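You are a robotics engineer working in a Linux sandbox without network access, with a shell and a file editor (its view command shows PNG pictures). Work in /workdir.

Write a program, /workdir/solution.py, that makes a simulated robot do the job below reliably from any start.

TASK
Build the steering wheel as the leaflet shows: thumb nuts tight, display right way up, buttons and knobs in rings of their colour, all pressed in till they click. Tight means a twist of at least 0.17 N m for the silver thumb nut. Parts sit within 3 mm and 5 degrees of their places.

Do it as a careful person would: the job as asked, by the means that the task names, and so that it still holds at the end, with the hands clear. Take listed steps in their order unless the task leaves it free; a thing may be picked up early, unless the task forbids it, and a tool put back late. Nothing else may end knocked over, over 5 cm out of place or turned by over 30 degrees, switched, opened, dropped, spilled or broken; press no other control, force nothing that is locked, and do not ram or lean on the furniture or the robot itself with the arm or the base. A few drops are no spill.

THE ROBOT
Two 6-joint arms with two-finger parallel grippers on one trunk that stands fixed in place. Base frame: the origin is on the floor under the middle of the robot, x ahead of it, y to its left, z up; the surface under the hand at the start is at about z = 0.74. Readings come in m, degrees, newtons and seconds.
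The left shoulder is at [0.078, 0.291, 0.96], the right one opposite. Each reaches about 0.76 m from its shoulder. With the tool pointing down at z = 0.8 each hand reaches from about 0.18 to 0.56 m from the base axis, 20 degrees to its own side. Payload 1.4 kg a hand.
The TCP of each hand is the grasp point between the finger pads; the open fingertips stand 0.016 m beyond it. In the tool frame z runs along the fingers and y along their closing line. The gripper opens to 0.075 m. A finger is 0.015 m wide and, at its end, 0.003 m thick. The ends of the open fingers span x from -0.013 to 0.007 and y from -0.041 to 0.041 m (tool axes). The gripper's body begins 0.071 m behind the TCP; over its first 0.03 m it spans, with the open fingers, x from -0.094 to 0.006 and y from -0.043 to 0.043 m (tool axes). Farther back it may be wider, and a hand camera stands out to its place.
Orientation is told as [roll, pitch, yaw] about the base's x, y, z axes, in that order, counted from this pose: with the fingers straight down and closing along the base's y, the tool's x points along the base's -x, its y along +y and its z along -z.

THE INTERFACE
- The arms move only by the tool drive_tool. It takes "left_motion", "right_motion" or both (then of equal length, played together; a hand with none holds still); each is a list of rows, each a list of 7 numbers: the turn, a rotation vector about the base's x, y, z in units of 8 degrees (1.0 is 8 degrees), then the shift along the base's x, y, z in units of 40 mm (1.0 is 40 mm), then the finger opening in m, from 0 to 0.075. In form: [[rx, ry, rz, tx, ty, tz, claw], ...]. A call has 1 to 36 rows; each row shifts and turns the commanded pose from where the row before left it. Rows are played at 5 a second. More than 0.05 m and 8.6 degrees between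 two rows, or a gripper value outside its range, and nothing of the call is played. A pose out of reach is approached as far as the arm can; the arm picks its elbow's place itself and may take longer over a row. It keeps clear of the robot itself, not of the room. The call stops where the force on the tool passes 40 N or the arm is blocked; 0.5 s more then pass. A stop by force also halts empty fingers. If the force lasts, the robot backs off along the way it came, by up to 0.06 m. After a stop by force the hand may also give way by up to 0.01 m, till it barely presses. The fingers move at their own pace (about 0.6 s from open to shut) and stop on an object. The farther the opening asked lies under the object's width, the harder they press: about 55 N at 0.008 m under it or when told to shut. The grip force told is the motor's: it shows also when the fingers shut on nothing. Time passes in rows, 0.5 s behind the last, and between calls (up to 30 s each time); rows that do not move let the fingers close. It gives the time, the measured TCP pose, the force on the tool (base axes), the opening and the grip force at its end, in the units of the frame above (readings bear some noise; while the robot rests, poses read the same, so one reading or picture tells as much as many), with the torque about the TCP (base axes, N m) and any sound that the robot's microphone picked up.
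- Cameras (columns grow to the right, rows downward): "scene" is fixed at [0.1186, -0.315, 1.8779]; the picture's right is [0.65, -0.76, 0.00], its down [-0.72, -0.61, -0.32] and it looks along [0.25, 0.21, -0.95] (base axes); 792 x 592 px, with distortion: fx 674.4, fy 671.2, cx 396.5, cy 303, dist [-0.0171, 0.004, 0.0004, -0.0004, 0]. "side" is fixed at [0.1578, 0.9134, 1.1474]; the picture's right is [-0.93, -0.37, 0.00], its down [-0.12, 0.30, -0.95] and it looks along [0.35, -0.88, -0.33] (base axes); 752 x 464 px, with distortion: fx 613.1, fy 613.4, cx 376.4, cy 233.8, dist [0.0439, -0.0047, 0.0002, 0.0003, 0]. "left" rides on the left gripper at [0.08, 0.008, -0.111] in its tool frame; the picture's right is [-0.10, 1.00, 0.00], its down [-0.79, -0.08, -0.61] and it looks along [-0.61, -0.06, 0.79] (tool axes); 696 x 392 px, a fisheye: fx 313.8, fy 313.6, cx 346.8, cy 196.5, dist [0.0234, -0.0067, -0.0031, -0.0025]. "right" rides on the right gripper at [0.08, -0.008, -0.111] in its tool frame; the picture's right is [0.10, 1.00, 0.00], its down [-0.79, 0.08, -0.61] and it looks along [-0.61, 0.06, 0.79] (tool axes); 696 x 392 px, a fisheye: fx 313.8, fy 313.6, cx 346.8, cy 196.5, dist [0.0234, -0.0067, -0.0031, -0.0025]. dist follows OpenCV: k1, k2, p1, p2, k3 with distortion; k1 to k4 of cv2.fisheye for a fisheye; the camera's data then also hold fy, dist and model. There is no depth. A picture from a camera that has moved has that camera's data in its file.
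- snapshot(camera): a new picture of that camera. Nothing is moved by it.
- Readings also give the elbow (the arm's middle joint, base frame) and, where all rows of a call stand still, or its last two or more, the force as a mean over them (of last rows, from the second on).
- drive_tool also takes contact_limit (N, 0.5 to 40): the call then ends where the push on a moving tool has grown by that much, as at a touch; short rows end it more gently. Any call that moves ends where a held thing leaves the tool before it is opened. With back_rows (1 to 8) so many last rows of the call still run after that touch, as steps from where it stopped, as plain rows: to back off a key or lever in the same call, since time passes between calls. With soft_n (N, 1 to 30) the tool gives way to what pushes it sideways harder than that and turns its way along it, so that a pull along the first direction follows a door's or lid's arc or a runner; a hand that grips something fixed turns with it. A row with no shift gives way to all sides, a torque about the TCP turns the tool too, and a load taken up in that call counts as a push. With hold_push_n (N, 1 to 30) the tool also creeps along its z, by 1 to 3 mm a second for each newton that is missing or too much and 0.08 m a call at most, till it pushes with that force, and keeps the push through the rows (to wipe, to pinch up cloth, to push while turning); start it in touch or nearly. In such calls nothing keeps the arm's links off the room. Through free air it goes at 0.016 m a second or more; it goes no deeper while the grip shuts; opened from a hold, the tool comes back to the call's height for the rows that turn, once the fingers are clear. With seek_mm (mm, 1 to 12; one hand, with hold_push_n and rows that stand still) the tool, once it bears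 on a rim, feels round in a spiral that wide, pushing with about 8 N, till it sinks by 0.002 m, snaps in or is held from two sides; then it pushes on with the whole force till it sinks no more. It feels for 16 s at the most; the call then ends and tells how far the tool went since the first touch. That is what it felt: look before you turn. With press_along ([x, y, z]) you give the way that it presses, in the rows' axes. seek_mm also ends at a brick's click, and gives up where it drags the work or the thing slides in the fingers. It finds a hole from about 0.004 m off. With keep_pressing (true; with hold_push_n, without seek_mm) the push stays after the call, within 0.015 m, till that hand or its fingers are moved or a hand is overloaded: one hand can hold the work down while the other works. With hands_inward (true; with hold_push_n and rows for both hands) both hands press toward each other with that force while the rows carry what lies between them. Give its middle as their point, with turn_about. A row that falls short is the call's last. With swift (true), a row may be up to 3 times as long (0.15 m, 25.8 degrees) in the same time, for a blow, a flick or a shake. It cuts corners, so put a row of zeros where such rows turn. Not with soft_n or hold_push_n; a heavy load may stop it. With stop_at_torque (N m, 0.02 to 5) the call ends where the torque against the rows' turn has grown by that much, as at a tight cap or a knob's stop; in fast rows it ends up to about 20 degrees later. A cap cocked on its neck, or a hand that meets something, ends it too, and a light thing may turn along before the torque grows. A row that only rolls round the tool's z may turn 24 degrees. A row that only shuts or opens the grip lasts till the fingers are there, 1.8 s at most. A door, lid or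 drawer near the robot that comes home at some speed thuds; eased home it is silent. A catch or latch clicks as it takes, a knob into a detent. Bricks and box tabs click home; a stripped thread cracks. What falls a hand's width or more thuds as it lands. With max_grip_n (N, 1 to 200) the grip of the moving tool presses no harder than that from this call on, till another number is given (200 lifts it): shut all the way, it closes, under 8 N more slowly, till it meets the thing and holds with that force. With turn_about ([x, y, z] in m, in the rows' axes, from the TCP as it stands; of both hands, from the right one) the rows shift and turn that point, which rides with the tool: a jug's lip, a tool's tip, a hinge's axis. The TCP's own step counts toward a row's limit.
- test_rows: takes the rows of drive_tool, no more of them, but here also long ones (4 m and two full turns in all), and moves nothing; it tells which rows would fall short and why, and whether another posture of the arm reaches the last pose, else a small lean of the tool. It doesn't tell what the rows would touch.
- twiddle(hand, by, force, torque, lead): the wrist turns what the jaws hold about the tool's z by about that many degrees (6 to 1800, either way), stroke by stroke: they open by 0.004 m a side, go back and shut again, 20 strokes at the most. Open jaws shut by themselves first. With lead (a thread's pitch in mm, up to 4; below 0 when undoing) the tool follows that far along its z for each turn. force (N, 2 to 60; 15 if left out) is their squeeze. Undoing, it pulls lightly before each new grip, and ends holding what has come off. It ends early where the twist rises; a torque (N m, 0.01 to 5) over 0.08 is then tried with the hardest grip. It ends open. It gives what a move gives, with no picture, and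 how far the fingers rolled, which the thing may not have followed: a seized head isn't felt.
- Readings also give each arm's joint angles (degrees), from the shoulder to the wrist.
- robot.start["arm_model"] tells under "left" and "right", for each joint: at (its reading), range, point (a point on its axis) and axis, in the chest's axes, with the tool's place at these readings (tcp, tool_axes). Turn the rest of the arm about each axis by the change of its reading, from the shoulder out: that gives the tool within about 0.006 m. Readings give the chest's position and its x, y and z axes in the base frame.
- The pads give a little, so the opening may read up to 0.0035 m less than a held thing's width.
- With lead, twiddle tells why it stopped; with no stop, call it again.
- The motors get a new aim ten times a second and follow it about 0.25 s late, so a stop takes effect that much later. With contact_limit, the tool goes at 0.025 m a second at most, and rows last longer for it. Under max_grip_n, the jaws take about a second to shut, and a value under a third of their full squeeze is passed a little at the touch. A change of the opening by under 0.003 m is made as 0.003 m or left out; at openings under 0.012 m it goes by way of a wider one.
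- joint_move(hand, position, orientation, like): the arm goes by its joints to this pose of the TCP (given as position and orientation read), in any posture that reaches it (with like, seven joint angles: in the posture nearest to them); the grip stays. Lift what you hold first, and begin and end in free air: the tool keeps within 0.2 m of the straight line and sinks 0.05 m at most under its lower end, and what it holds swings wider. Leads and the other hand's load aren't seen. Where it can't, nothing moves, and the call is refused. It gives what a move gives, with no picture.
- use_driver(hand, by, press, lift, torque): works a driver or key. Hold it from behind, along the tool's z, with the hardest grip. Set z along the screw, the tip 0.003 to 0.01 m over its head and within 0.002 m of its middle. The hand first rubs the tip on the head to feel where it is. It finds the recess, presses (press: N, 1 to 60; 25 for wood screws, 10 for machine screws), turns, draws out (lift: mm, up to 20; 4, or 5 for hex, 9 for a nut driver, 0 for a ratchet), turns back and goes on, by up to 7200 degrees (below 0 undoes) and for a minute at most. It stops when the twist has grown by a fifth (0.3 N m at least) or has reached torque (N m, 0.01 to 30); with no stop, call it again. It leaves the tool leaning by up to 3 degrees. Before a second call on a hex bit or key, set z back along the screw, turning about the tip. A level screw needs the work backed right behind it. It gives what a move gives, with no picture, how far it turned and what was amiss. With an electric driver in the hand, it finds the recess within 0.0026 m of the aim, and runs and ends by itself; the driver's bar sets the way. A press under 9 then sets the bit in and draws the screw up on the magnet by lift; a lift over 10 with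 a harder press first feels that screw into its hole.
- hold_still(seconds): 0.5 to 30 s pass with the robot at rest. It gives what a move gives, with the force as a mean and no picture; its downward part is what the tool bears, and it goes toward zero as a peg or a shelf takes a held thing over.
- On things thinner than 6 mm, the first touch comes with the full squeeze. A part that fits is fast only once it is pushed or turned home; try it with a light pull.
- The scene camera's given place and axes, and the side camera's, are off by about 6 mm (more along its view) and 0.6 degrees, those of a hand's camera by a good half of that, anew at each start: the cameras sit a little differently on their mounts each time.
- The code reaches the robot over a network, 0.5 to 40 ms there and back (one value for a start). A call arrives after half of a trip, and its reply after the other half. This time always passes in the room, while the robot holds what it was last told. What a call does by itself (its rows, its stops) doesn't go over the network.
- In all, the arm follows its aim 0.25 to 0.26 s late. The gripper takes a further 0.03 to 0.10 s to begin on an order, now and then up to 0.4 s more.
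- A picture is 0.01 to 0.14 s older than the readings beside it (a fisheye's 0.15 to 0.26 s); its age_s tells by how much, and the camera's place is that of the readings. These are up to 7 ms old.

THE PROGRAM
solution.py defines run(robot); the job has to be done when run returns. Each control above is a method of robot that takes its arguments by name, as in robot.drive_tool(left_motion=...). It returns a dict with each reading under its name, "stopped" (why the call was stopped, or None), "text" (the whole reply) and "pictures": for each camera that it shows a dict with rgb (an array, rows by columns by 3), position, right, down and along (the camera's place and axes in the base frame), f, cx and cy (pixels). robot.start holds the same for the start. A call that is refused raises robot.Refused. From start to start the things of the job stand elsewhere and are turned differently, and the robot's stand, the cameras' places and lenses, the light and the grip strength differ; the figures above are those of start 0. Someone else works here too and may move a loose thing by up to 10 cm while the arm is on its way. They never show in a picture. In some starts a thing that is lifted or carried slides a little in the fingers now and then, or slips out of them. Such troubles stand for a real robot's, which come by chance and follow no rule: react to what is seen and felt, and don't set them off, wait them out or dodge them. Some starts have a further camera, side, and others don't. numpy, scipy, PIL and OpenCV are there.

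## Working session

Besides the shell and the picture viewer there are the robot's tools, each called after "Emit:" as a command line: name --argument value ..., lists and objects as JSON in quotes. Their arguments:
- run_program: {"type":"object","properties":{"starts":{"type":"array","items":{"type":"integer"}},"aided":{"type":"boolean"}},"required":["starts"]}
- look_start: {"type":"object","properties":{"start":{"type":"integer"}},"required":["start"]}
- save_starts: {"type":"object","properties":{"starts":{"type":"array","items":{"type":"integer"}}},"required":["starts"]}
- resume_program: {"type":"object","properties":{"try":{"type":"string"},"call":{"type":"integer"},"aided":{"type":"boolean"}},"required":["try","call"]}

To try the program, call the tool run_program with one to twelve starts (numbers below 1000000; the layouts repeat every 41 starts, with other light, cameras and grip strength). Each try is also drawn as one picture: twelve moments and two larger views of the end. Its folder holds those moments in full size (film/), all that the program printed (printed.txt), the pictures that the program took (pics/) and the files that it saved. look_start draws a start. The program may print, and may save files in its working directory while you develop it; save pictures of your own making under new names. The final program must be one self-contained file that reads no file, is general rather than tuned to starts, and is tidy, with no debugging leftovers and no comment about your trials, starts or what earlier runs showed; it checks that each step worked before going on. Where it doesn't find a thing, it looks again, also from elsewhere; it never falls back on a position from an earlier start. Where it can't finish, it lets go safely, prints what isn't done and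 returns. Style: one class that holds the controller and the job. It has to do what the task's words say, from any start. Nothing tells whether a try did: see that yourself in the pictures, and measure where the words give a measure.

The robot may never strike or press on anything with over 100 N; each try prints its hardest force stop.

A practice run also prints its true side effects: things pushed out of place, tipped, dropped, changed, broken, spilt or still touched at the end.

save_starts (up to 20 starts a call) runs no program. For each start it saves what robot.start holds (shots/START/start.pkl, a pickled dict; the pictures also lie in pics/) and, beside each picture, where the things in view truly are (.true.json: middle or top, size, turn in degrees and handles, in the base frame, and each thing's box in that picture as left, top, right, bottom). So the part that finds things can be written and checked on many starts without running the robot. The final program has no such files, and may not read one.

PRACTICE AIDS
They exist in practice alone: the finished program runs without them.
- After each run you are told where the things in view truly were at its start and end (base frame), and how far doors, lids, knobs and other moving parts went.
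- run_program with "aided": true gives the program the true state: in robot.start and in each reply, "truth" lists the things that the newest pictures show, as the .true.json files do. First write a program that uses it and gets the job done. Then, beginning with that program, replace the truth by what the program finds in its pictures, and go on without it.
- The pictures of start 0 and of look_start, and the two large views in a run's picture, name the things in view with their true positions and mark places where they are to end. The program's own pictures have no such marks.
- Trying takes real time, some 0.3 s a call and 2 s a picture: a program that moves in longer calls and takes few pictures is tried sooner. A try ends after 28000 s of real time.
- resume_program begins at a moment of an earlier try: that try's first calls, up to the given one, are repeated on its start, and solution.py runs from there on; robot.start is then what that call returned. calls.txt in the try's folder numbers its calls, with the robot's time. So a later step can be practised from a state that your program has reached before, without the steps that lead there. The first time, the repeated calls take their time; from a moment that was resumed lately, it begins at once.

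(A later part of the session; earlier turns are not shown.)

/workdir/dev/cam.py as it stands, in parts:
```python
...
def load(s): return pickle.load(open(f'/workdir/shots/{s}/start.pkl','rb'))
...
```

View /workdir/v/o16.png

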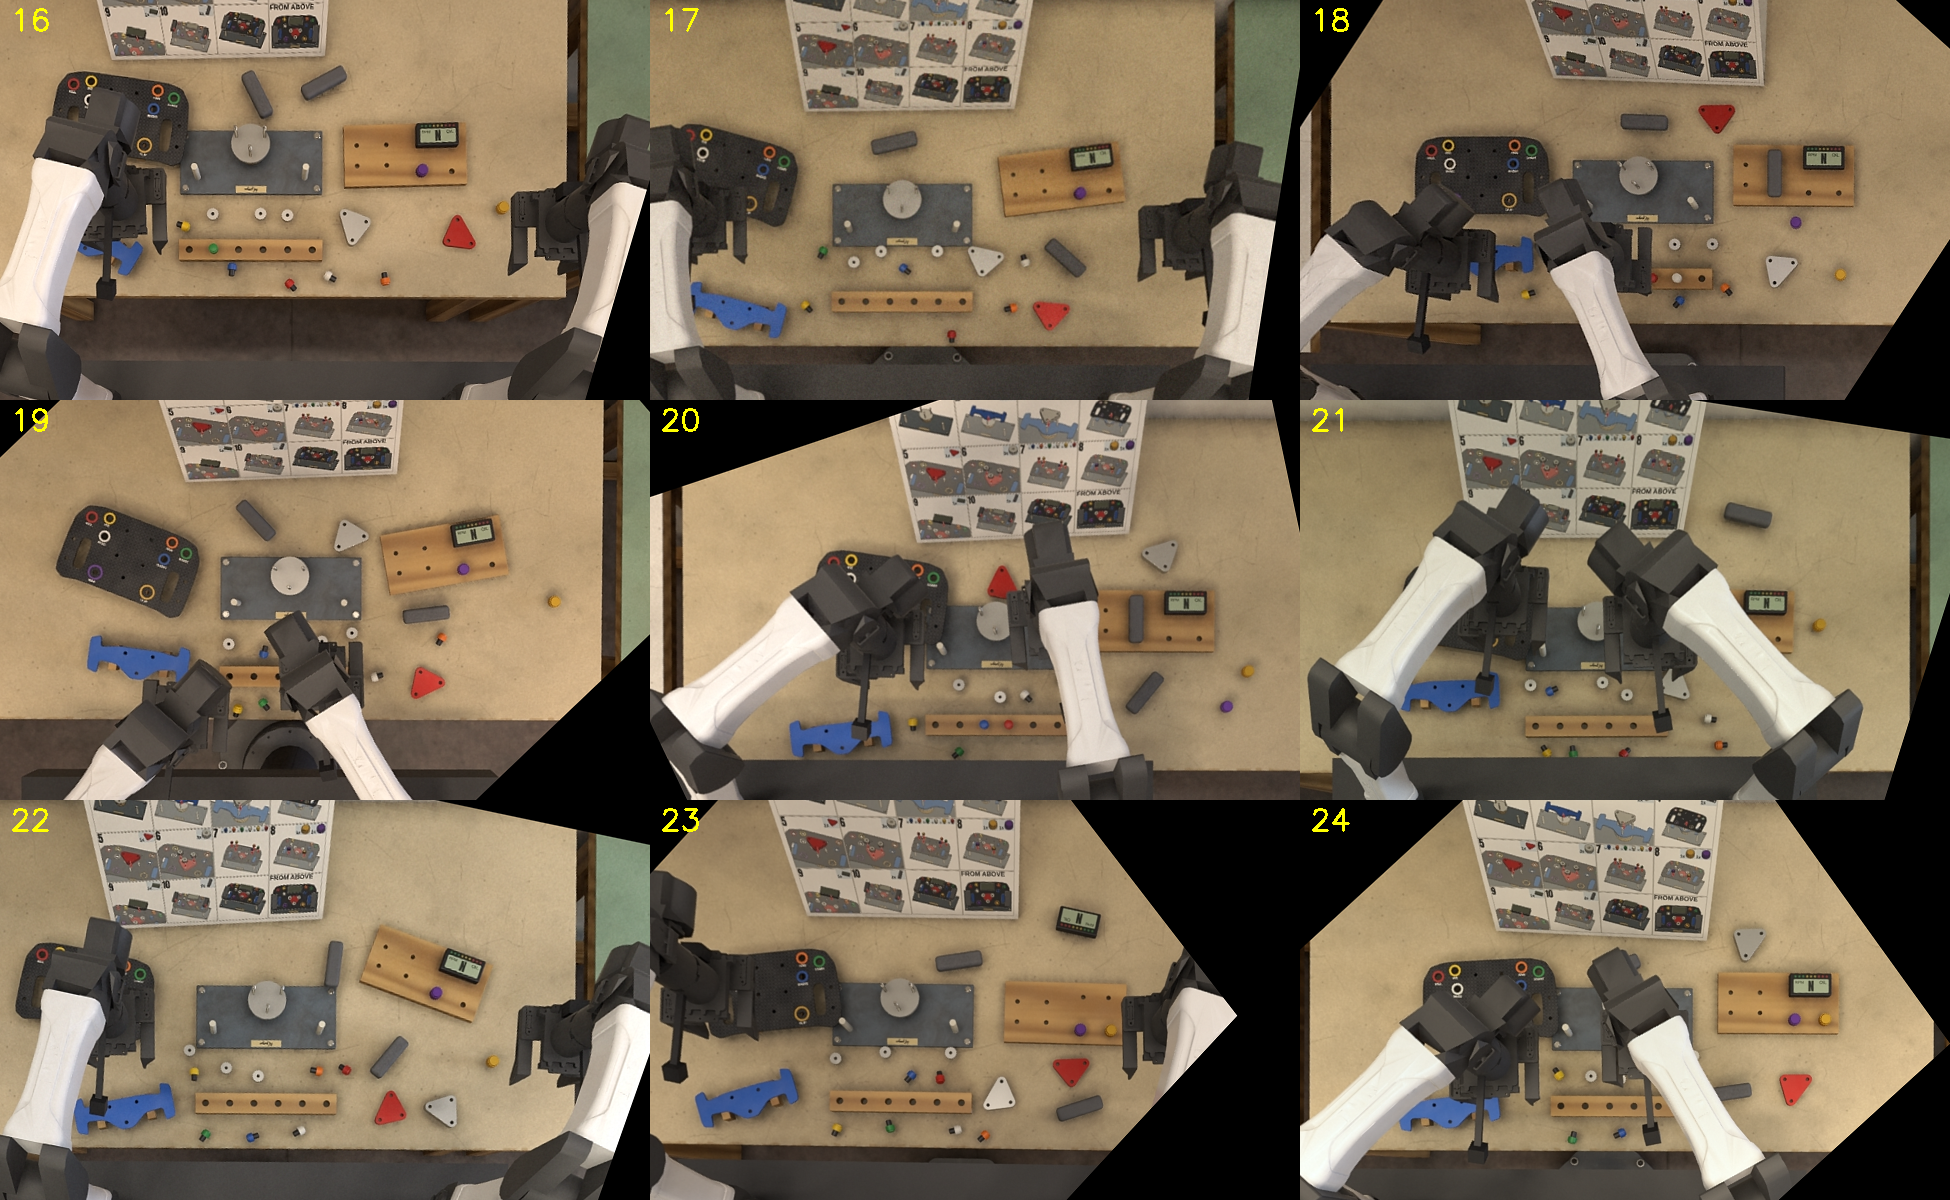

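View /workdir/v/o25.png

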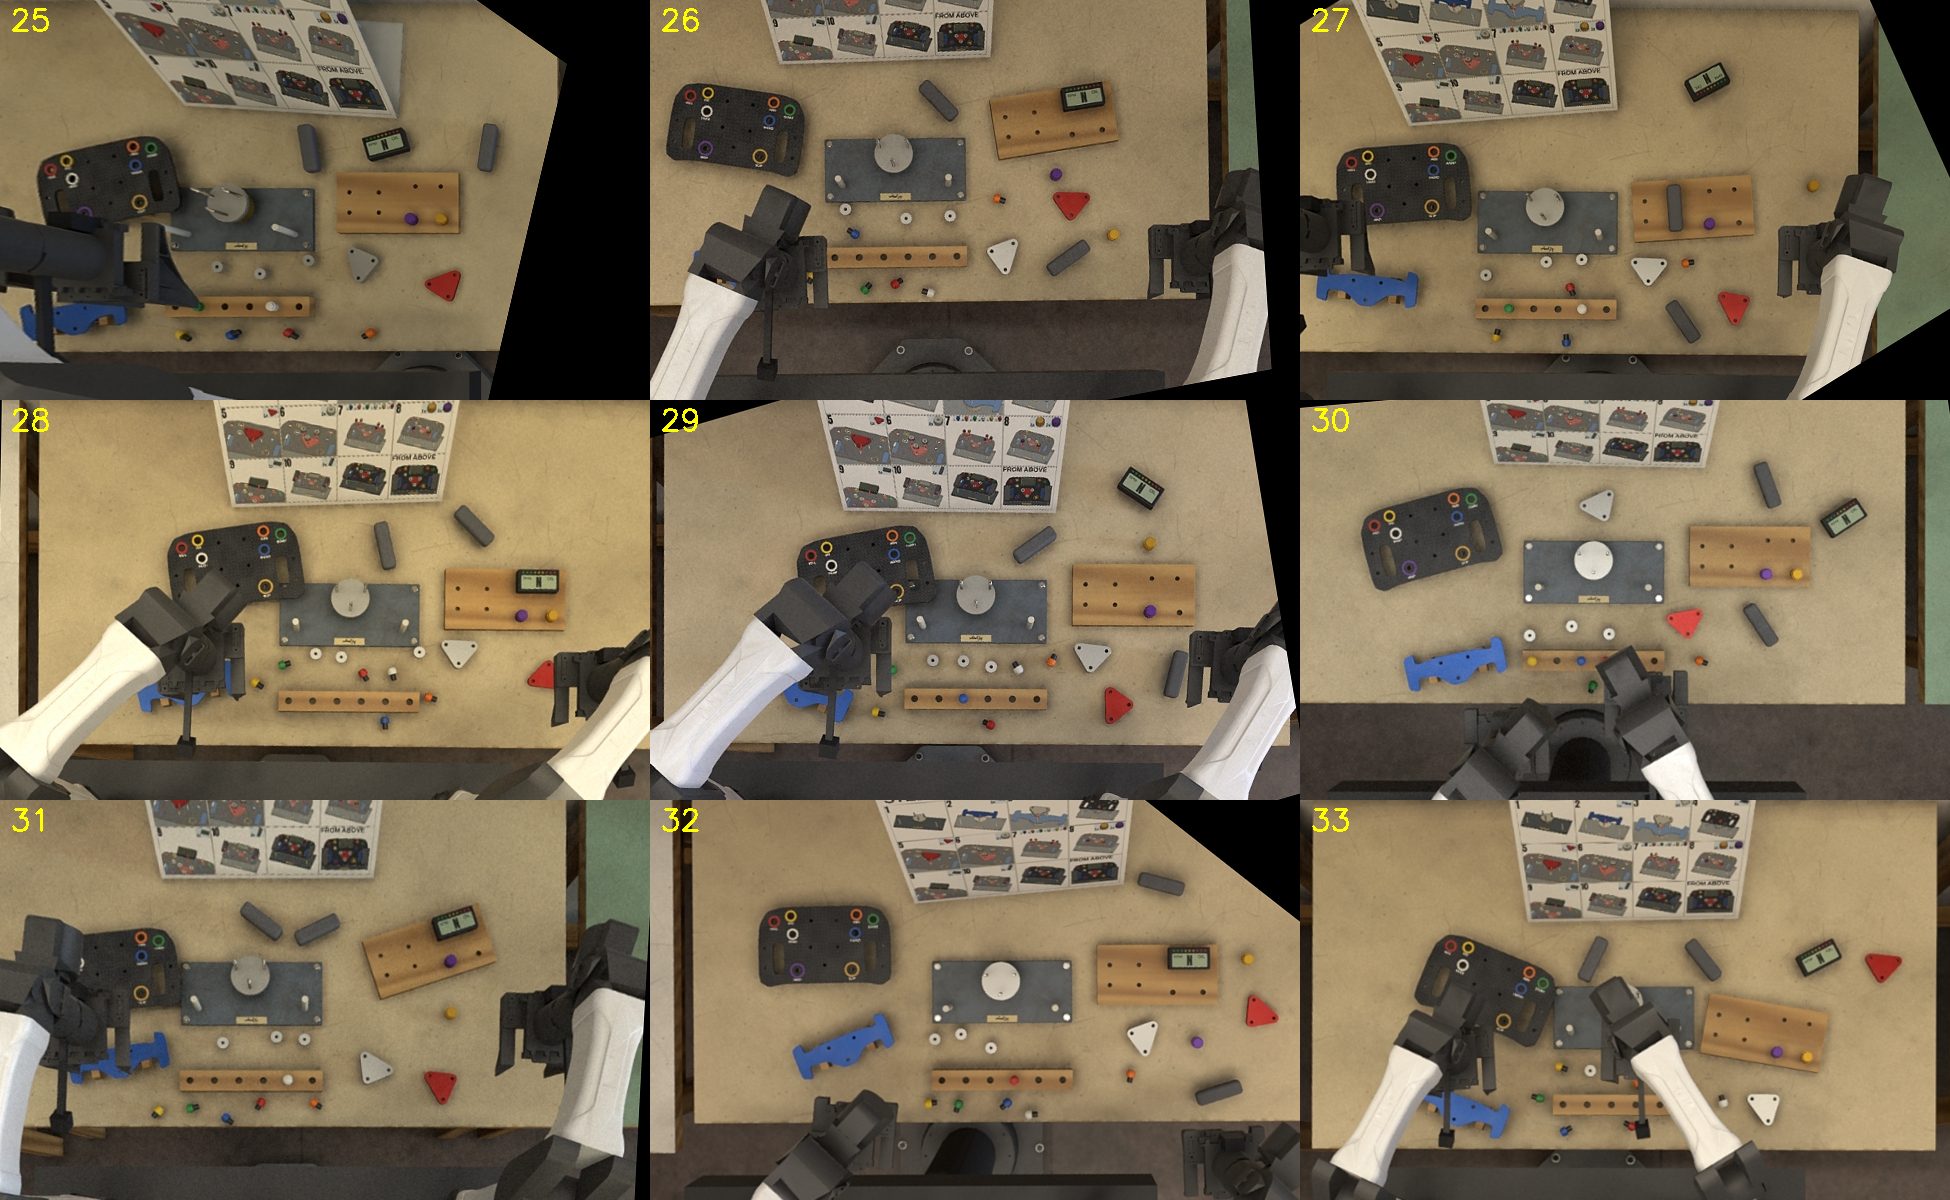

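View /workdir/v/o34.png

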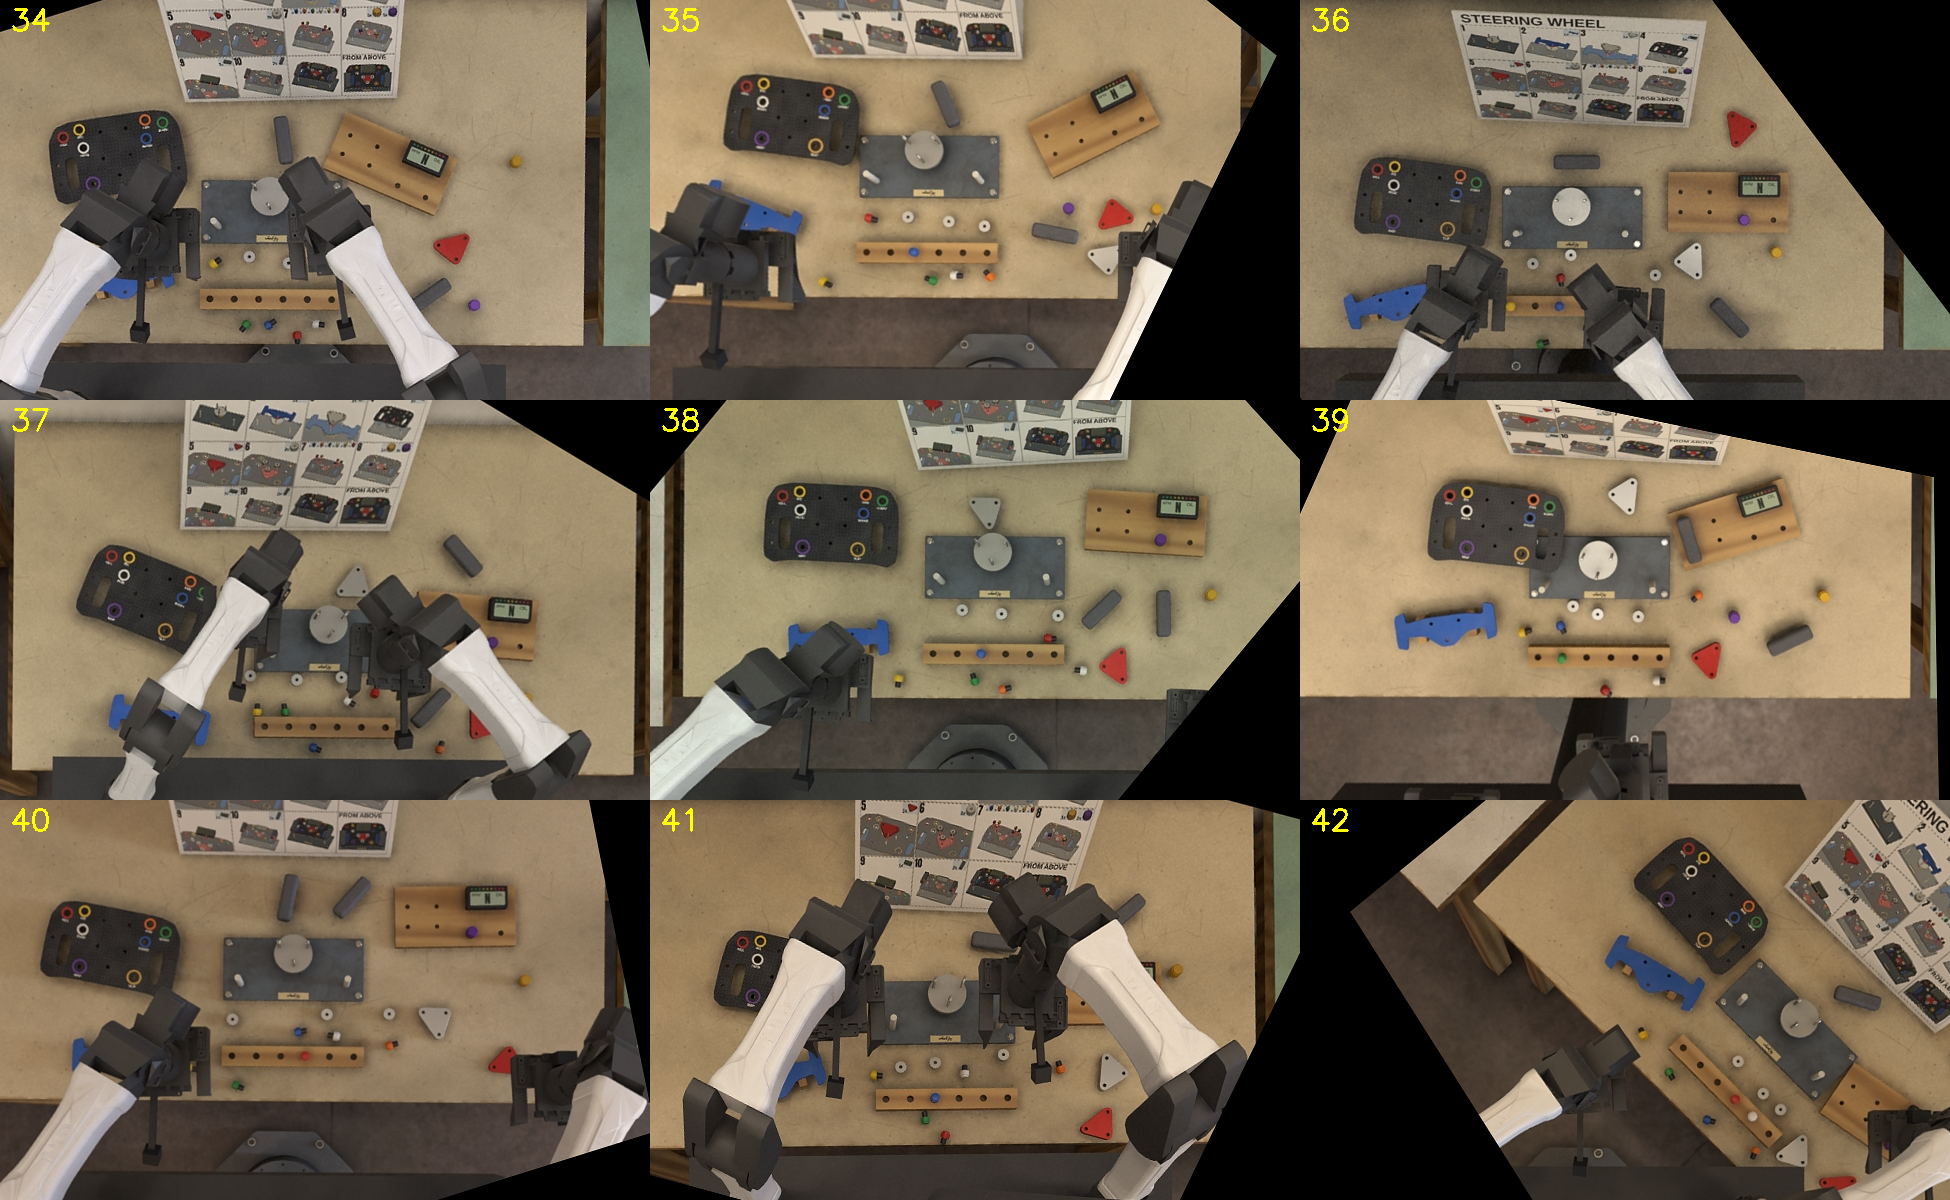

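```bash
cd /workdir; cat > solution.py <<'E'
import numpy as np, time, os
def show(r,h='right'):
    print({k:v for k,v in r.items() if k.startswith(h) or k in('time','stopped')}, list(r.get('pictures',{})))
def run(robot):
    print(os.getcwd(), os.listdir('.'))
    print([a for a in dir(robot) if not a.startswith('_')])
    print(list(robot.start))
    t=time.time()
    r=robot.drive_tool(right_motion=[[0,0,0,0,0,0,0.075]]); show(r); print(r['text']); print(time.time()-t)
    r=robot.drive_tool(right_motion=[[0,0,0,0.5,0,-0.5,0.075]]*4); show(r); print(time.time()-t)
    r=robot.drive_tool(right_motion=[[0,0,0,0,0,0,0.075]]); show(r)
    for i in range(6):
        r=robot.drive_tool(right_motion=[[0,0,0,0,0.025,0,0.075]]); show(r)
    for i in range(6):
        r=robot.drive_tool(right_motion=[[0,0,0,0,-0.025,0,0.075]]); show(r)
    for i in range(4):
        r=robot.drive_tool(right_motion=[[0,0,0,0,0,0.025,0.075]]); show(r)
    print(time.time()-t)
    r=robot.snapshot(camera='right'); print(r['text'], list(r)); print(time.time()-t)
    print(robot.test_rows(right_motion=[[0,0,0,10,0,0,0.075]]))
    r=robot.hold_still(seconds=0.5); print(r['text'])
    r=robot.drive_tool(right_motion=[[0,0,0,0,0,0,0.0]]); show(r)
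    r=robot.snapshot(camera='right')
    if 'truth' in r: print(r['truth'])
E
```

```text
(no output)
```

Emit:
run_program --starts '[0]' --aided true

```text
start 0: the program ran to its end; ended at 16 s after 24 calls; force stops 0; side effects: none; picture: runs/005_start0/film.png
truly, at the start (base frame, m): shift paddle bar middle [0.327, 0.292, 0.764], turned -74.0 degrees; wheel spacer middle [0.337, -0.379, 0.747], turned -5.0 degrees; steering wheel plate middle [0.522, 0.268, 0.764], turned -104.0 degrees; clamp plate middle [0.229, -0.356, 0.744], turned -53.0 degrees; silver thumb nut middle [0.353, 0.045, 0.746], turned 146.0 degrees; silver thumb nut middle [0.361, -0.024, 0.746], turned -61.0 degrees; silver thumb nut middle [0.375, -0.159, 0.746], turned -78.0 degrees; red push button middle [0.213, -0.041, 0.749], turned 163.0 degrees; yellow push button middle [0.338, 0.093, 0.749], turned -95.0 degrees; white push button middle [0.343, -0.082, 0.749], turned -3.0 degrees; green push button middle [0.252, -0.003, 0.749], turned 5.0 degrees; orange push button middle [0.35, -0.272, 0.749], turned 16.0 degrees; blue push button middle [0.288, -0.021, 0.758], turned -90.0 degrees; purple rotary knob middle [0.46, -0.385, 0.755], turned -90.0 degrees; gold rotary knob middle [0.536, -0.503, 0.751], turned -2.0 degrees; dash display middle [0.527, -0.415, 0.756], turned -90.0 degrees
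truly, at the end (base frame, m): shift paddle bar middle [0.327, 0.292, 0.764], turned -74.0 degrees; wheel spacer middle [0.337, -0.379, 0.747], turned -5.0 degrees; steering wheel plate middle [0.522, 0.268, 0.764], turned -104.0 degrees; clamp plate middle [0.229, -0.356, 0.744], turned -53.0 degrees; silver thumb nut middle [0.353, 0.045, 0.746], turned 146.0 degrees; silver thumb nut middle [0.361, -0.024, 0.746], turned -61.0 degrees; silver thumb nut middle [0.375, -0.159, 0.746], turned -78.0 degrees; red push button middle [0.213, -0.041, 0.749], turned 163.0 degrees; yellow push button middle [0.338, 0.093, 0.749], turned -95.0 degrees; white push button middle [0.343, -0.082, 0.749], turned -3.0 degrees; green push button middle [0.252, -0.003, 0.749], turned 5.0 degrees; orange push button middle [0.35, -0.272, 0.749], turned 16.0 degrees; blue push button middle [0.288, -0.021, 0.758], turned -90.0 degrees; purple rotary knob middle [0.46, -0.385, 0.755], turned -90.0 degrees; gold rotary knob middle [0.536, -0.503, 0.751], turned -2.0 degrees; dash display middle [0.527, -0.415, 0.756], turned -90.0 degrees
24.7], 'right_elbow': [0.205, -0.233, 1.1838], "right joints allow a turn about the tool's z of": [90.0, -150.0]} []
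[{'name': 'shift paddle bar', 'centre': [0.327, 0.292, 0.764], 'size': [0.196, 0.076, 0.004], 'yaw': -74.0, 'tilt': 0, 'foot_top_z': [0.762, 0.766]}, {'name': 'wheel spacer', 'centre': [0.337, -0.379, 0.747], 'size': [0.073, 0.055, 0.014], 'yaw': -5.0, 'tilt': 0, 'foot_top_z': [0.74, 0.754]}, {'name': 'steering wheel plate', 'centre': [0.522, 0.268, 0.764], 'size': [0.262, 0.158, 0.004], 'yaw': -104.0, 'tilt': 0, 'foot_top_z': [0.762, 0.766]}, {'name': 'clamp plate', 'centre': [0.229, -0.356, 0.744], 'size': [0.073, 0.055, 0.008], 'yaw': -53.0, 'tilt': 0, 'foot_top_z': [0.74, 0.748]}, {'name': 'silver thumb nut', 'centre': [0.353, 0.045, 0.746], 'size': [0.023, 0.023, 0.013], 'yaw': 146.0, 'tilt': 0, 'foot_top_z': [0.74, 0.753]}, {'name': 'silver thumb nut', 'centre': [0.361, -0.024, 0.746], 'size': [0.023, 0.023, 0.013], 'yaw': -61.0, 'tilt': 0, 'foot_top_z': [0.74, 0.753]}, {'name': 'silver thumb nut', 'centre': [0.375, -0.159, 0.746], 'size': [0.023, 0.023, 0.013], 'yaw': -78.0, 'tilt': 0, 'foot_top_z': [0.74, 0.753]}, {'name': 'red push button', 'centre': [0.213, -0.041, 0.749], 'size': [0.018, 0.018, 0.025], 'yaw': 163.0, 'tilt': 73, 'foot_top_z': [0.736, 0.761]}, {'name': 'yellow push button', 'centre': [0.338, 0.093, 0.749], 'size': [0.018, 0.018, 0.025], 'yaw': -95.0, 'tilt': 90, 'foot_top_z': [0.74, 0.758]}, {'name': 'white push button', 'centre': [0.343, -0.082, 0.749], 'size': [0.018, 0.018, 0.025], 'yaw': -3.0, 'tilt': 90, 'foot_top_z': [0.74, 0.758]}, {'name': 'green push button', 'centre': [0.252, -0.003, 0.749], 'size': [0.018, 0.018, 0.025], 'yaw': 5.0, 'tilt': 90, 'foot_top_z': [0.74, 0.758]}, {'name': 'orange push button', 'centre': [0.35, -0.272, 0.749], 'size': [0.018, 0.018, 0.025], 'yaw': 16.0, 'tilt': 90, 'foot_top_z': [0.74, 0.758]}, {'name': 'blue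 push button', 'centre': [0.288, -0.021, 0.758], 'size': [0.018, 0.018, 0.025], 'yaw': -90.0, 'tilt': 0, 'foot_top_z': [0.746, 0.771]}, {'name': 'purple rotary knob', 'centre': [0.46, -0.385, 0.755], 'size': [0.023, 0.023, 0.022], 'yaw': -90.0, 'tilt': 0, 'foot_top_z': [0.744, 0.766]}, {'name': 'gold rotary knob', 'centre': [0.536, -0.503, 0.751], 'size': [0.023, 0.023, 0.022], 'yaw': -2.0, 'tilt': 0, 'foot_top_z': [0.74, 0.762]}, {'name': 'dash display', 'centre': [0.527, -0.415, 0.756], 'size': [0.082, 0.044, 0.024], 'yaw': -90.0, 'tilt': 0, 'foot_top_z': [0.744, 0.768]}]
```

```bash
cd /workdir; ls -R runs/005_start0 | head -40; cut -c1-420 runs/005_start0/printed.txt | head -90; cat runs/005_start0/calls.txt | cut -c1-200 | head -8
```

```text
runs/005_start0:
calls.txt
film
film.png
pics
printed.txt
solution.py

runs/005_start0/film:
00_0s.png
01_0s.png
02_6s.png
03_6s.png
04_6s.png
05_11s.png
06_11s.png
07_16s.png
08_16s.png
09_16s.png
10_16s.png
11_16s.png

runs/005_start0/pics:
000_left.json
000_left.png
000_right.json
000_right.png
000_scene.json
000_scene.png
000_side.json
000_side.png
022_right.json
022_right.png
027_right.json
027_right.png
/workdir/runs/005_start0 ['.link', 'solution.py', 'printed.txt', 'pics']
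['Refused', 'start']
['stopped', 'text', 'time', 'left_position', 'left_orientation', 'left_contact_force', 'left_torque', 'left_grip_width', 'left_gripper_force', 'left_joint angles', 'left_elbow', 'right_position', 'right_orientation', 'right_contact_force', 'right_torque', 'right_grip_width', 'right_gripper_force', 'right_joint angles', 'right_elbow', 'chest position', 'chest axes', 'truth', 'pictures', 'arm_model']
{'stopped': None, 'time': 0.8, 'right_position': [0.31, -0.1288, 0.9913], 'right_orientation': [0.0, -0.5, 0.4], 'right_contact_force': [0.5, 0.1, 0.7], 'right_mean force': [-0.06, -0.08, -0.06], 'right_torque': [-0.01, -0.01, -0.02], 'right_grip_width': 0.075, 'right_gripper_force': 0.2, 'right_joint angles': [30.4, 14.6, 0.0, 85.4, 79.5, 90.2, 30.0], 'right_elbow': [0.1351, -0.256, 1.2151], "right joints allow a tu
time: 0.8
left_position: [0.2965, 0.1561, 0.9912]
left_orientation: [-0.1, -0.5, -0.7]
left_contact_force: [0.4, -0.1, 0.2]
left_mean force: [0.32, -0.1, 0.13]
left_torque: [0.01, 0.04, -0.03]
left_grip_width: 0.075
left_gripper_force: 0.2
left_joint angles: [27.3, 9.1, 0.0, 92.1, 78.3, 90.1, 26.6]
left_elbow: [0.115, 0.272, 1.2208]
right_position: [0.31, -0.1288, 0.9913]
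right_orientation: [0.0, -0.5, 0.4]
right_contact_force: [0.5, 0.1, 0.7]
right_mean force: [-0.06, -0.08, -0.06]
right_torque: [-0.01, -0.01, -0.02]
right_grip_width: 0.075
right_gripper_force: 0.2
right_joint angles: [30.4, 14.6, 0.0, 85.4, 79.5, 90.2, 30.0]
right_elbow: [0.1351, -0.256, 1.2151]
right joints allow a turn about the tool's z of: [90.0, -150.0]
chest position: [-0.0001, 0.0001, 0.9601]
chest axes: [[1.0, 0.0, 0.0], [0.0, 1.0, 0.0], [0.0, 0.0, 1.0]]
0.40290117263793945
{'stopped': None, 'time': 2.1, 'right_position': [0.3871, -0.1299, 0.9124], 'right_orientation': [-0.3, -0.1, -0.2], 'right_contact_force': [-1.8, -1.2, -0.8], 'right_torque': [0.02, 0.03, -0.02], 'right_grip_width': 0.075, 'right_gripper_force': 0.1, 'right_joint angles': [24.7, 31.6, 0.0, 79.5, 69.0, 90.3, 24.9], 'right_elbow': [0.2039, -0.2338, 1.1849], "right joints allow a turn about the tool's z of": [90.0, -15
1.0890178680419922
{'stopped': None, 'time': 2.8, 'right_position': [0.3887, -0.1295, 0.912], 'right_orientation': [-0.2, -0.3, 0.0], 'right_contact_force': [-1.7, -0.7, -0.6], 'right_mean force': [-2.05, -0.73, -0.47], 'right_torque': [0.0, 0.01, -0.01], 'right_grip_width': 0.075, 'right_gripper_force': 0.1, 'right_joint angles': [24.7, 31.7, 0.0, 79.3, 68.8, 90.3, 24.7], 'right_elbow': [0.2039, -0.2338, 1.1849], "right joints allow a
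{'stopped': None, 'time': 3.5, 'right_position': [0.39, -0.1288, 0.912], 'right_orientation': [-0.2, -0.4, 0.0], 'right_contact_force': [-1.7, -1.0, -0.6], 'right_torque': [-0.01, 0.0, -0.04], 'right_grip_width': 0.075, 'right_gripper_force': 0.1, 'right_joint angles': [24.7, 32.0, 0.0, 79.0, 68.8, 90.3, 24.7], 'right_elbow': [0.2049, -0.233, 1.1839], "right joints allow a turn about the tool's z of": [90.0, -150.0]}
{'stopped': None, 'time': 4.2, 'right_position': [0.3894, -0.1275, 0.9116], 'right_orientation': [-0.2, -0.4, 0.2], 'right_contact_force': [-0.6, -1.0, 0.3], 'right_torque': [0.0, 0.05, 0.04], 'right_grip_width': 0.075, 'right_gripper_force': 0.1, 'right_joint angles': [24.9, 32.0, 0.0, 79.0, 68.8, 90.3, 24.7], 'right_elbow': [0.2049, -0.233, 1.1839], "right joints allow a turn about the tool's z of": [90.0, -150.0]}
{'stopped': None, 'time': 4.9, 'right_position': [0.3892, -0.127, 0.9116], 'right_orientation': [-0.2, -0.4, 0.3], 'right_contact_force': [-2.3, -0.5, 0.1], 'right_torque': [-0.01, 0.03, -0.02], 'right_grip_width': 0.075, 'right_gripper_force': 0.0, 'right_joint angles': [25.0, 32.0, 0.0, 79.0, 68.8, 90.3, 24.7], 'right_elbow': [0.205, -0.2319, 1.1839], "right joints allow a turn about the tool's z of": [90.0, -150.0
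{'stopped': None, 'time': 5.6, 'right_position': [0.3887, -0.1264, 0.9116], 'right_orientation': [-0.2, -0.4, 0.4], 'right_contact_force': [-1.1, -0.7, 0.6], 'right_torque': [-0.02, 0.03, 0.0], 'right_grip_width': 0.075, 'right_gripper_force': 0.0, 'right_joint angles': [25.1, 32.0, 0.0, 79.0, 68.8, 90.3, 24.7], 'right_elbow': [0.205, -0.2319, 1.1839], "right joints allow a turn about the tool's z of": [90.0, -150.0]
{'stopped': None, 'time': 6.4, 'right_position': [0.3894, -0.1251, 0.9118], 'right_orientation': [-0.1, -0.5, 0.5], 'right_contact_force': [-3.0, -2.2, 0.0], 'right_torque': [-0.03, -0.01, 0.01], 'right_grip_width': 0.075, 'right_gripper_force': 0.1, 'right_joint angles': [25.2, 32.2, 0.0, 78.6, 68.8, 90.3, 24.7], 'right_elbow': [0.205, -0.231, 1.1829], "right joints allow a turn about the tool's z of": [90.0, -150.0
{'stopped': None, 'time': 7.1, 'right_position': [0.3894, -0.125, 0.9118], 'right_orientation': [-0.1, -0.5, 0.5], 'right_contact_force': [-2.4, -1.3, -0.2], 'right_torque': [-0.01, 0.01, 0.06], 'right_grip_width': 0.075, 'right_gripper_force': 0.0, 'right_joint angles': [25.3, 32.2, 0.0, 78.6, 68.8, 90.3, 24.7], 'right_elbow': [0.205, -0.231, 1.1829], "right joints allow a turn about the tool's z of": [90.0, -150.0]
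{'stopped': None, 'time': 7.8, 'right_position': [0.3894, -0.125, 0.9118], 'right_orientation': [-0.1, -0.5, 0.5], 'right_contact_force': [-1.1, -0.8, -0.4], 'right_torque': [-0.03, 0.01, 0.04], 'right_grip_width': 0.075, 'right_gripper_force': 0.1, 'right_joint angles': [25.3, 32.2, 0.0, 78.6, 68.8, 90.3, 24.7], 'right_elbow': [0.205, -0.231, 1.1829], "right joints allow a turn about the tool's z of": [90.0, -150.0]
{'stopped': None, 'time': 8.5, 'right_position': [0.3892, -0.126, 0.9116], 'right_orientation': [-0.1, -0.4, 0.4], 'right_contact_force': [0.8, 0.9, 0.0], 'right_torque': [-0.04, 0.02, 0.03], 'right_grip_width': 0.075, 'right_gripper_force': 0.1, 'right_joint angles': [25.2, 32.1, 0.0, 78.8, 68.8, 90.3, 24.7], 'right_elbow': [0.2049, -0.232, 1.184], "right joints allow a turn about the tool's z of": [90.0, -150.0]} [
{'stopped': None, 'time': 9.2, 'right_position': [0.3897, -0.1271, 0.9114], 'right_orientation': [-0.2, -0.4, 0.3], 'right_contact_force': [-0.7, 0.4, -0.7], 'right_torque': [0.05, 0.02, 0.01], 'right_grip_width': 0.075, 'right_gripper_force': 0.1, 'right_joint angles': [25.0, 32.2, 0.0, 78.8, 68.8, 90.3, 24.7], 'right_elbow': [0.2049, -0.232, 1.184], "right joints allow a turn about the tool's z of": [90.0, -150.0]}
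{'stopped': None, 'time': 9.9, 'right_position': [0.3897, -0.127, 0.9115], 'right_orientation': [-0.2, -0.4, 0.3], 'right_contact_force': [0.0, 0.7, -0.5], 'right_torque': [-0.02, 0.04, -0.03], 'right_grip_width': 0.075, 'right_gripper_force': 0.1, 'right_joint angles': [25.0, 32.1, 0.0, 78.8, 68.8, 90.3, 24.7], 'right_elbow': [0.2049, -0.232, 1.184], "right joints allow a turn about the tool's z of": [90.0, -150.0]}
{'stopped': None, 'time': 10.6, 'right_position': [0.3898, -0.1276, 0.9114], 'right_orientation': [-0.2, -0.4, 0.2], 'right_contact_force': [1.0, -0.4, 0.4], 'right_torque': [-0.01, 0.01, -0.02], 'right_grip_width': 0.075, 'right_gripper_force': 0.1, 'right_joint angles': [24.9, 32.1, 0.0, 78.9, 68.8, 90.3, 24.7], 'right_elbow': [0.2049, -0.2329, 1.1841], "right joints allow a turn about the tool's z of": [90.0, -150
{'stopped': None, 'time': 11.3, 'right_position': [0.3898, -0.1286, 0.9111], 'right_orientation': [-0.2, -0.3, 0.1], 'right_contact_force': [0.7, -0.2, 0.8], 'right_torque': [-0.02, 0.01, -0.03], 'right_grip_width': 0.075, 'right_gripper_force': 0.1, 'right_joint angles': [24.8, 32.1, 0.0, 79.0, 68.8, 90.3, 24.7], 'right_elbow': [0.2049, -0.2329, 1.1841], "right joints allow a turn about the tool's z of": [90.0, -150
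{'stopped': None, 'time': 12.1, 'right_position': [0.3899, -0.1289, 0.9112], 'right_orientation': [-0.2, -0.3, 0.1], 'right_contact_force': [0.5, -0.1, -0.9], 'right_torque': [-0.01, 0.01, -0.03], 'right_grip_width': 0.075, 'right_gripper_force': 0.0, 'right_joint angles': [24.7, 32.1, 0.0, 79.0, 68.8, 90.3, 24.7], 'right_elbow': [0.2062, -0.233, 1.1839], "right joints allow a turn about the tool's z of": [90.0, -150
{'stopped': None, 'time': 12.8, 'right_position': [0.3899, -0.1286, 0.9115], 'right_orientation': [-0.2, -0.3, 0.1], 'right_contact_force': [-0.5, 0.0, -0.2], 'right_torque': [0.01, -0.01, 0.01], 'right_grip_width': 0.075, 'right_gripper_force': 0.2, 'right_joint angles': [24.8, 32.1, 0.0, 78.9, 68.8, 90.3, 24.7], 'right_elbow': [0.205, -0.233, 1.1838], "right joints allow a turn about the tool's z of": [90.0, -150.0
{'stopped': None, 'time': 13.5, 'right_position': [0.3897, -0.1284, 0.912], 'right_orientation': [-0.2, -0.3, 0.1], 'right_contact_force': [0.6, 0.2, -0.3], 'right_torque': [0.01, -0.01, 0.0], 'right_grip_width': 0.075, 'right_gripper_force': 0.0, 'right_joint angles': [24.8, 32.0, 0.0, 78.9, 68.9, 90.3, 24.7], 'right_elbow': [0.205, -0.233, 1.1838], "right joints allow a turn about the tool's z of": [90.0, -150.0]} 
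{'stopped': None, 'time': 14.2, 'right_position': [0.3897, -0.1284, 0.9123], 'right_orientation': [-0.2, -0.3, 0.1], 'right_contact_force': [0.6, 0.2, -1.1], 'right_torque': [-0.01, -0.01, -0.02], 'right_grip_width': 0.075, 'right_gripper_force': 0.1, 'right_joint angles': [24.8, 32.0, 0.0, 78.9, 68.9, 90.3, 24.7], 'right_elbow': [0.205, -0.233, 1.1838], "right joints allow a turn about the tool's z of": [90.0, -150.
8.205280303955078
taken ['stopped', 'text', 'taken', 'truth', 'pictures']
8.89220643043518
{'stopped': None, 'text': 'right hand would fall short: row 1 (row 1: joint 4 at its end (1 is at the shoulder); short by 0.312 m and 0.0 degrees; no clear posture reaches the last pose from here)', 'right hand would fall short': 'row 1 (row 1: joint 4 at its end (1 is at the shoulder); short by 0.312 m and 0.0 degrees; no clear posture reaches the last pose from here)', 'truth': [{'name': 'shift paddle bar', 'centre
time: 15.2
left_position: [0.2966, 0.1559, 0.9912]
left_orientation: [-0.1, -0.5, -0.7]
left_contact_force: [0.6, -0.2, 0.4]
left_mean force: [-0.07, 0.11, 0.16]
left_torque: [0.0, -0.01, -0.02]
left_grip_width: 0.075
left_gripper_force: 0.0
left_joint angles: [27.3, 9.1, 0.0, 92.1, 78.3, 90.1, 26.6]
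left_elbow: [0.115, 0.272, 1.2208]
right_position: [0.3898, -0.1284, 0.9124]
right_orientation: [-0.2, -0.4, 0.1]
right_contact_force: [0.5, 0.0, -0.9]
right_mean force: [0.11, -0.17, -0.89]
right_torque: [0.02, -0.04, 0.0]
right_grip_width: 0.075
right_gripper_force: 0.0
right_joint angles: [24.8, 32.0, 0.0, 78.9, 68.9, 90.3, 24.7]
right_elbow: [0.205, -0.233, 1.1838]
chest position: [-0.0001, 0.0001, 0.9601]
chest axes: [[1.0, 0.0, 0.0], [0.0, 1.0, 0.0], [0.0, 0.0, 1.0]]
{'stopped': None, 'time': 16.3, 'right_position': [0.391, -0.128, 0.9142], 'right_orientation': [-0.1, -0.6, 0.1], 'right_contact_force': [1.1, 0.6, -1.4], 'right_mean force': [0.17, 0.31, -0.41], 'right_torque': [-0.01, 0.02, 0.02], 'right_grip_width': 0.0, 'right_gripper_force': 42.5, 'right_joint angles': [24.8, 32.0, 0.0, 78.4, 69.1, 90.3, 24.7], 'right_elbow': [0.205, -0.233, 1.1838], "right joints allow a turn 
[{'name': 'shift paddle bar', 'centre': [0.327, 0.292, 0.764], 'size': [0.196, 0.076, 0.004], 'yaw': -74.0, 'tilt': 0, 'foot_top_z': [0.762, 0.766]}, {'name': 'wheel spacer', 'centre': [0.337, -0.379, 0.747], 'size': [0.073, 0.055, 0.014], 'yaw': -5.0, 'tilt': 0, 'foot_top_z': [0.74, 0.754]}, {'name': 'steering wheel plate', 'centre': [0.522, 0.268, 0.764], 'size': [0.262, 0.158, 0.004], 'yaw': -104.0, 'tilt': 0, 'fo
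1 0.8 s drive_tool
2 2.1 s drive_tool
3 2.8 s drive_tool
4 3.5 s drive_tool
5 4.2 s drive_tool
6 4.9 s drive_tool
7 5.6 s drive_tool
8 6.4 s drive_tool
```

```bash
cd /workdir; python3 -c "
import cv2,numpy as np
a=cv2.imread('runs/005_start0/pics/022_right.png');b=cv2.imread('runs/005_start0/pics/027_right.png')
cv2.imwrite('v/a.png',cv2.resize(np.vstack([a,b]),None,fx=2,fy=2,interpolation=cv2.INTER_CUBIC))"; cat runs/005_start0/pics/027_right.json
```

```text
{"position": [0.3095, -0.1351, 1.0241], "right": [-0.0995, 0.995, -0.0018], "down": [0.7795, 0.0791, 0.6215], "along": [0.6185, 0.0604, -0.7834], "f": 313.8, "cx": 346.8, "cy": 196.5, "fy": 313.6, "dist": [0.0234, -0.0067, -0.0031, -0.0025], "model": "fisheye", "age_s": 0.212}
```

View /workdir/v/a.png

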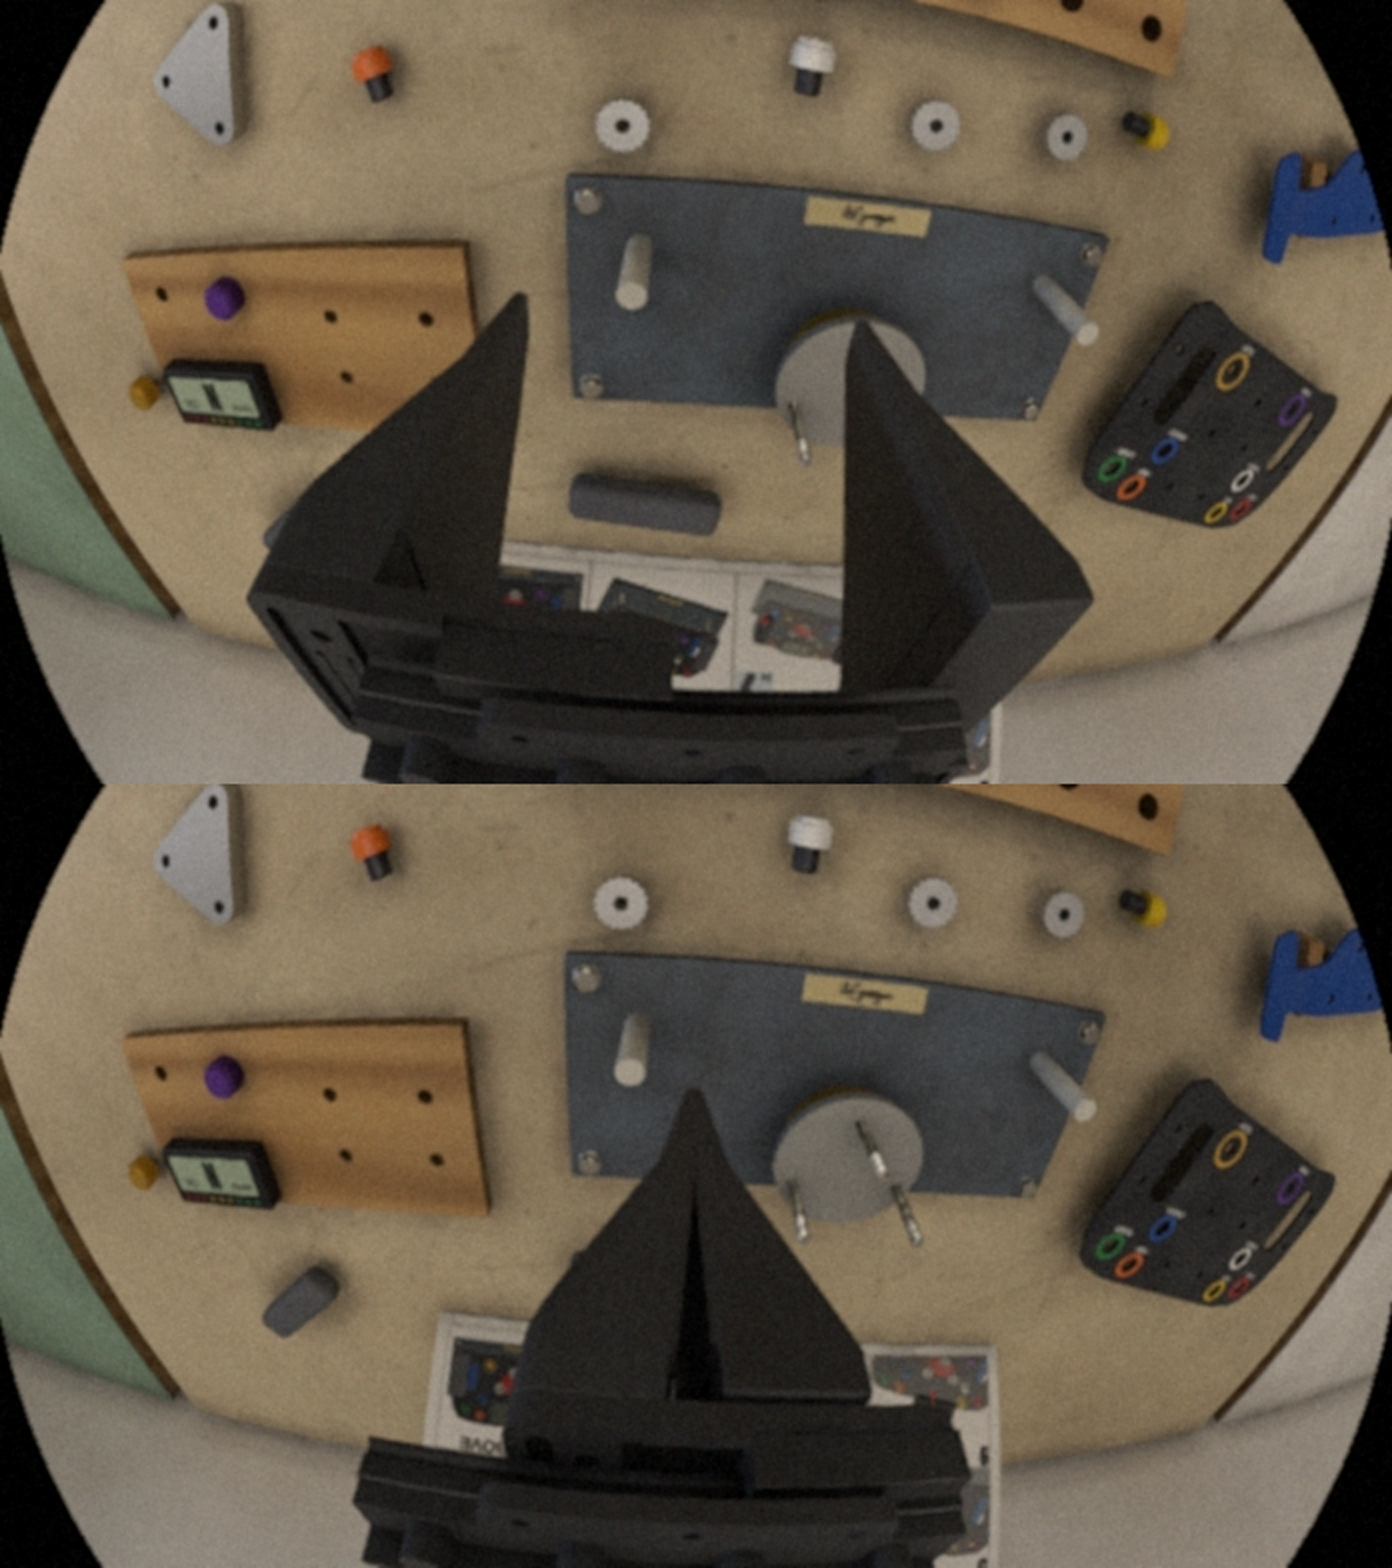

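```bash
cd /workdir; cat > dev/kin0.py <<'E'
from cam import *
from scipy.spatial.transform import Rotation as Rot
for s in (0,1,5):
  d=load(s)
  for h in ('left','right'):
    m=d['arm_model'][h]; P=np.array(m['point']); A=np.array(m['axis']); q=np.array(m['at'])
    # take the arm to the zero posture
    pts=list(P)+[np.array(m['tcp'])]; ax=list(A)+list(np.array(m['tool_axes']))
    tgt=[0,0,0,90,0,90,0]
    for i in (0,1,3,4,5,6):
        R=Rot.from_rotvec(ax[i]/np.linalg.norm(ax[i])*np.radians(tgt[i]-q[i])).as_matrix(); o=pts[i].copy()
        for k in range(i+1,8): pts[k]=o+R@(pts[k]-o)
        for k in range(i+1,10): ax[k]=R@ax[k]
    np.set_printoptions(precision=4,suppress=True,linewidth=200)
    print(s,h); print(np.array(pts).T); 
    if s==0: print(np.array(ax).T)
E
cd dev; python3 kin0.py
```

```text
0 left
[[ 0.06    0.08    0.08    0.08    0.325   0.399   0.4343  0.5654]
 [ 0.3     0.3     0.3     0.3     0.2999  0.3     0.3     0.2999]
 [-0.0409  0.      0.      0.264   0.324   0.3635  0.324   0.28  ]]
[[ 0.      0.      0.      0.      0.      0.0001 -1.     -0.      0.      1.    ]
 [ 0.      1.      0.      1.      1.     -0.      0.      0.0001  1.     -0.    ]
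 [-1.      0.      0.     -0.     -0.      1.      0.     -1.      0.0001 -0.    ]]
0 right
[[ 0.06    0.0799  0.0799  0.08    0.325   0.399   0.4343  0.5653]
 [-0.3    -0.3    -0.3    -0.2999 -0.3    -0.3    -0.3    -0.2999]
 [-0.0409  0.      0.      0.264   0.3241  0.3635  0.324   0.28  ]]
[[ 0.     -0.0001  0.     -0.0001 -0.0001  0.0001  1.      0.0001  0.      1.    ]
 [ 0.      1.      0.      1.      1.     -0.0001  0.     -0.0001  1.      0.    ]
 [ 1.      0.      0.     -0.     -0.     -1.      0.0001 -1.     -0.0001  0.0001]]
1 left
[[ 0.06    0.08    0.08    0.08    0.325   0.3989  0.4342  0.5653]
 [ 0.3     0.3     0.3     0.3     0.2999  0.3     0.3     0.3   ]
 [-0.0409  0.      0.      0.264   0.324   0.3635  0.324   0.28  ]]
1 right
[[ 0.06    0.08    0.08    0.0799  0.325   0.3989  0.4343  0.5653]
 [-0.3    -0.3    -0.3    -0.3    -0.3    -0.3    -0.3    -0.3   ]
 [-0.0409 -0.     -0.      0.264   0.324   0.3635  0.324   0.28  ]]
5 left
[[ 0.06    0.08    0.08    0.08    0.325   0.399   0.4343  0.5654]
 [ 0.3     0.3     0.3     0.2999  0.3     0.3     0.3     0.3   ]
 [-0.0409  0.      0.      0.264   0.324   0.3635  0.324   0.28  ]]
5 right
[[ 0.06    0.08    0.08    0.08    0.325   0.399   0.4343  0.5652]
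 [-0.3    -0.3    -0.3    -0.3    -0.2999 -0.3    -0.3001 -0.3   ]
 [-0.0409  0.      0.      0.264   0.324   0.3635  0.324   0.28  ]]
```

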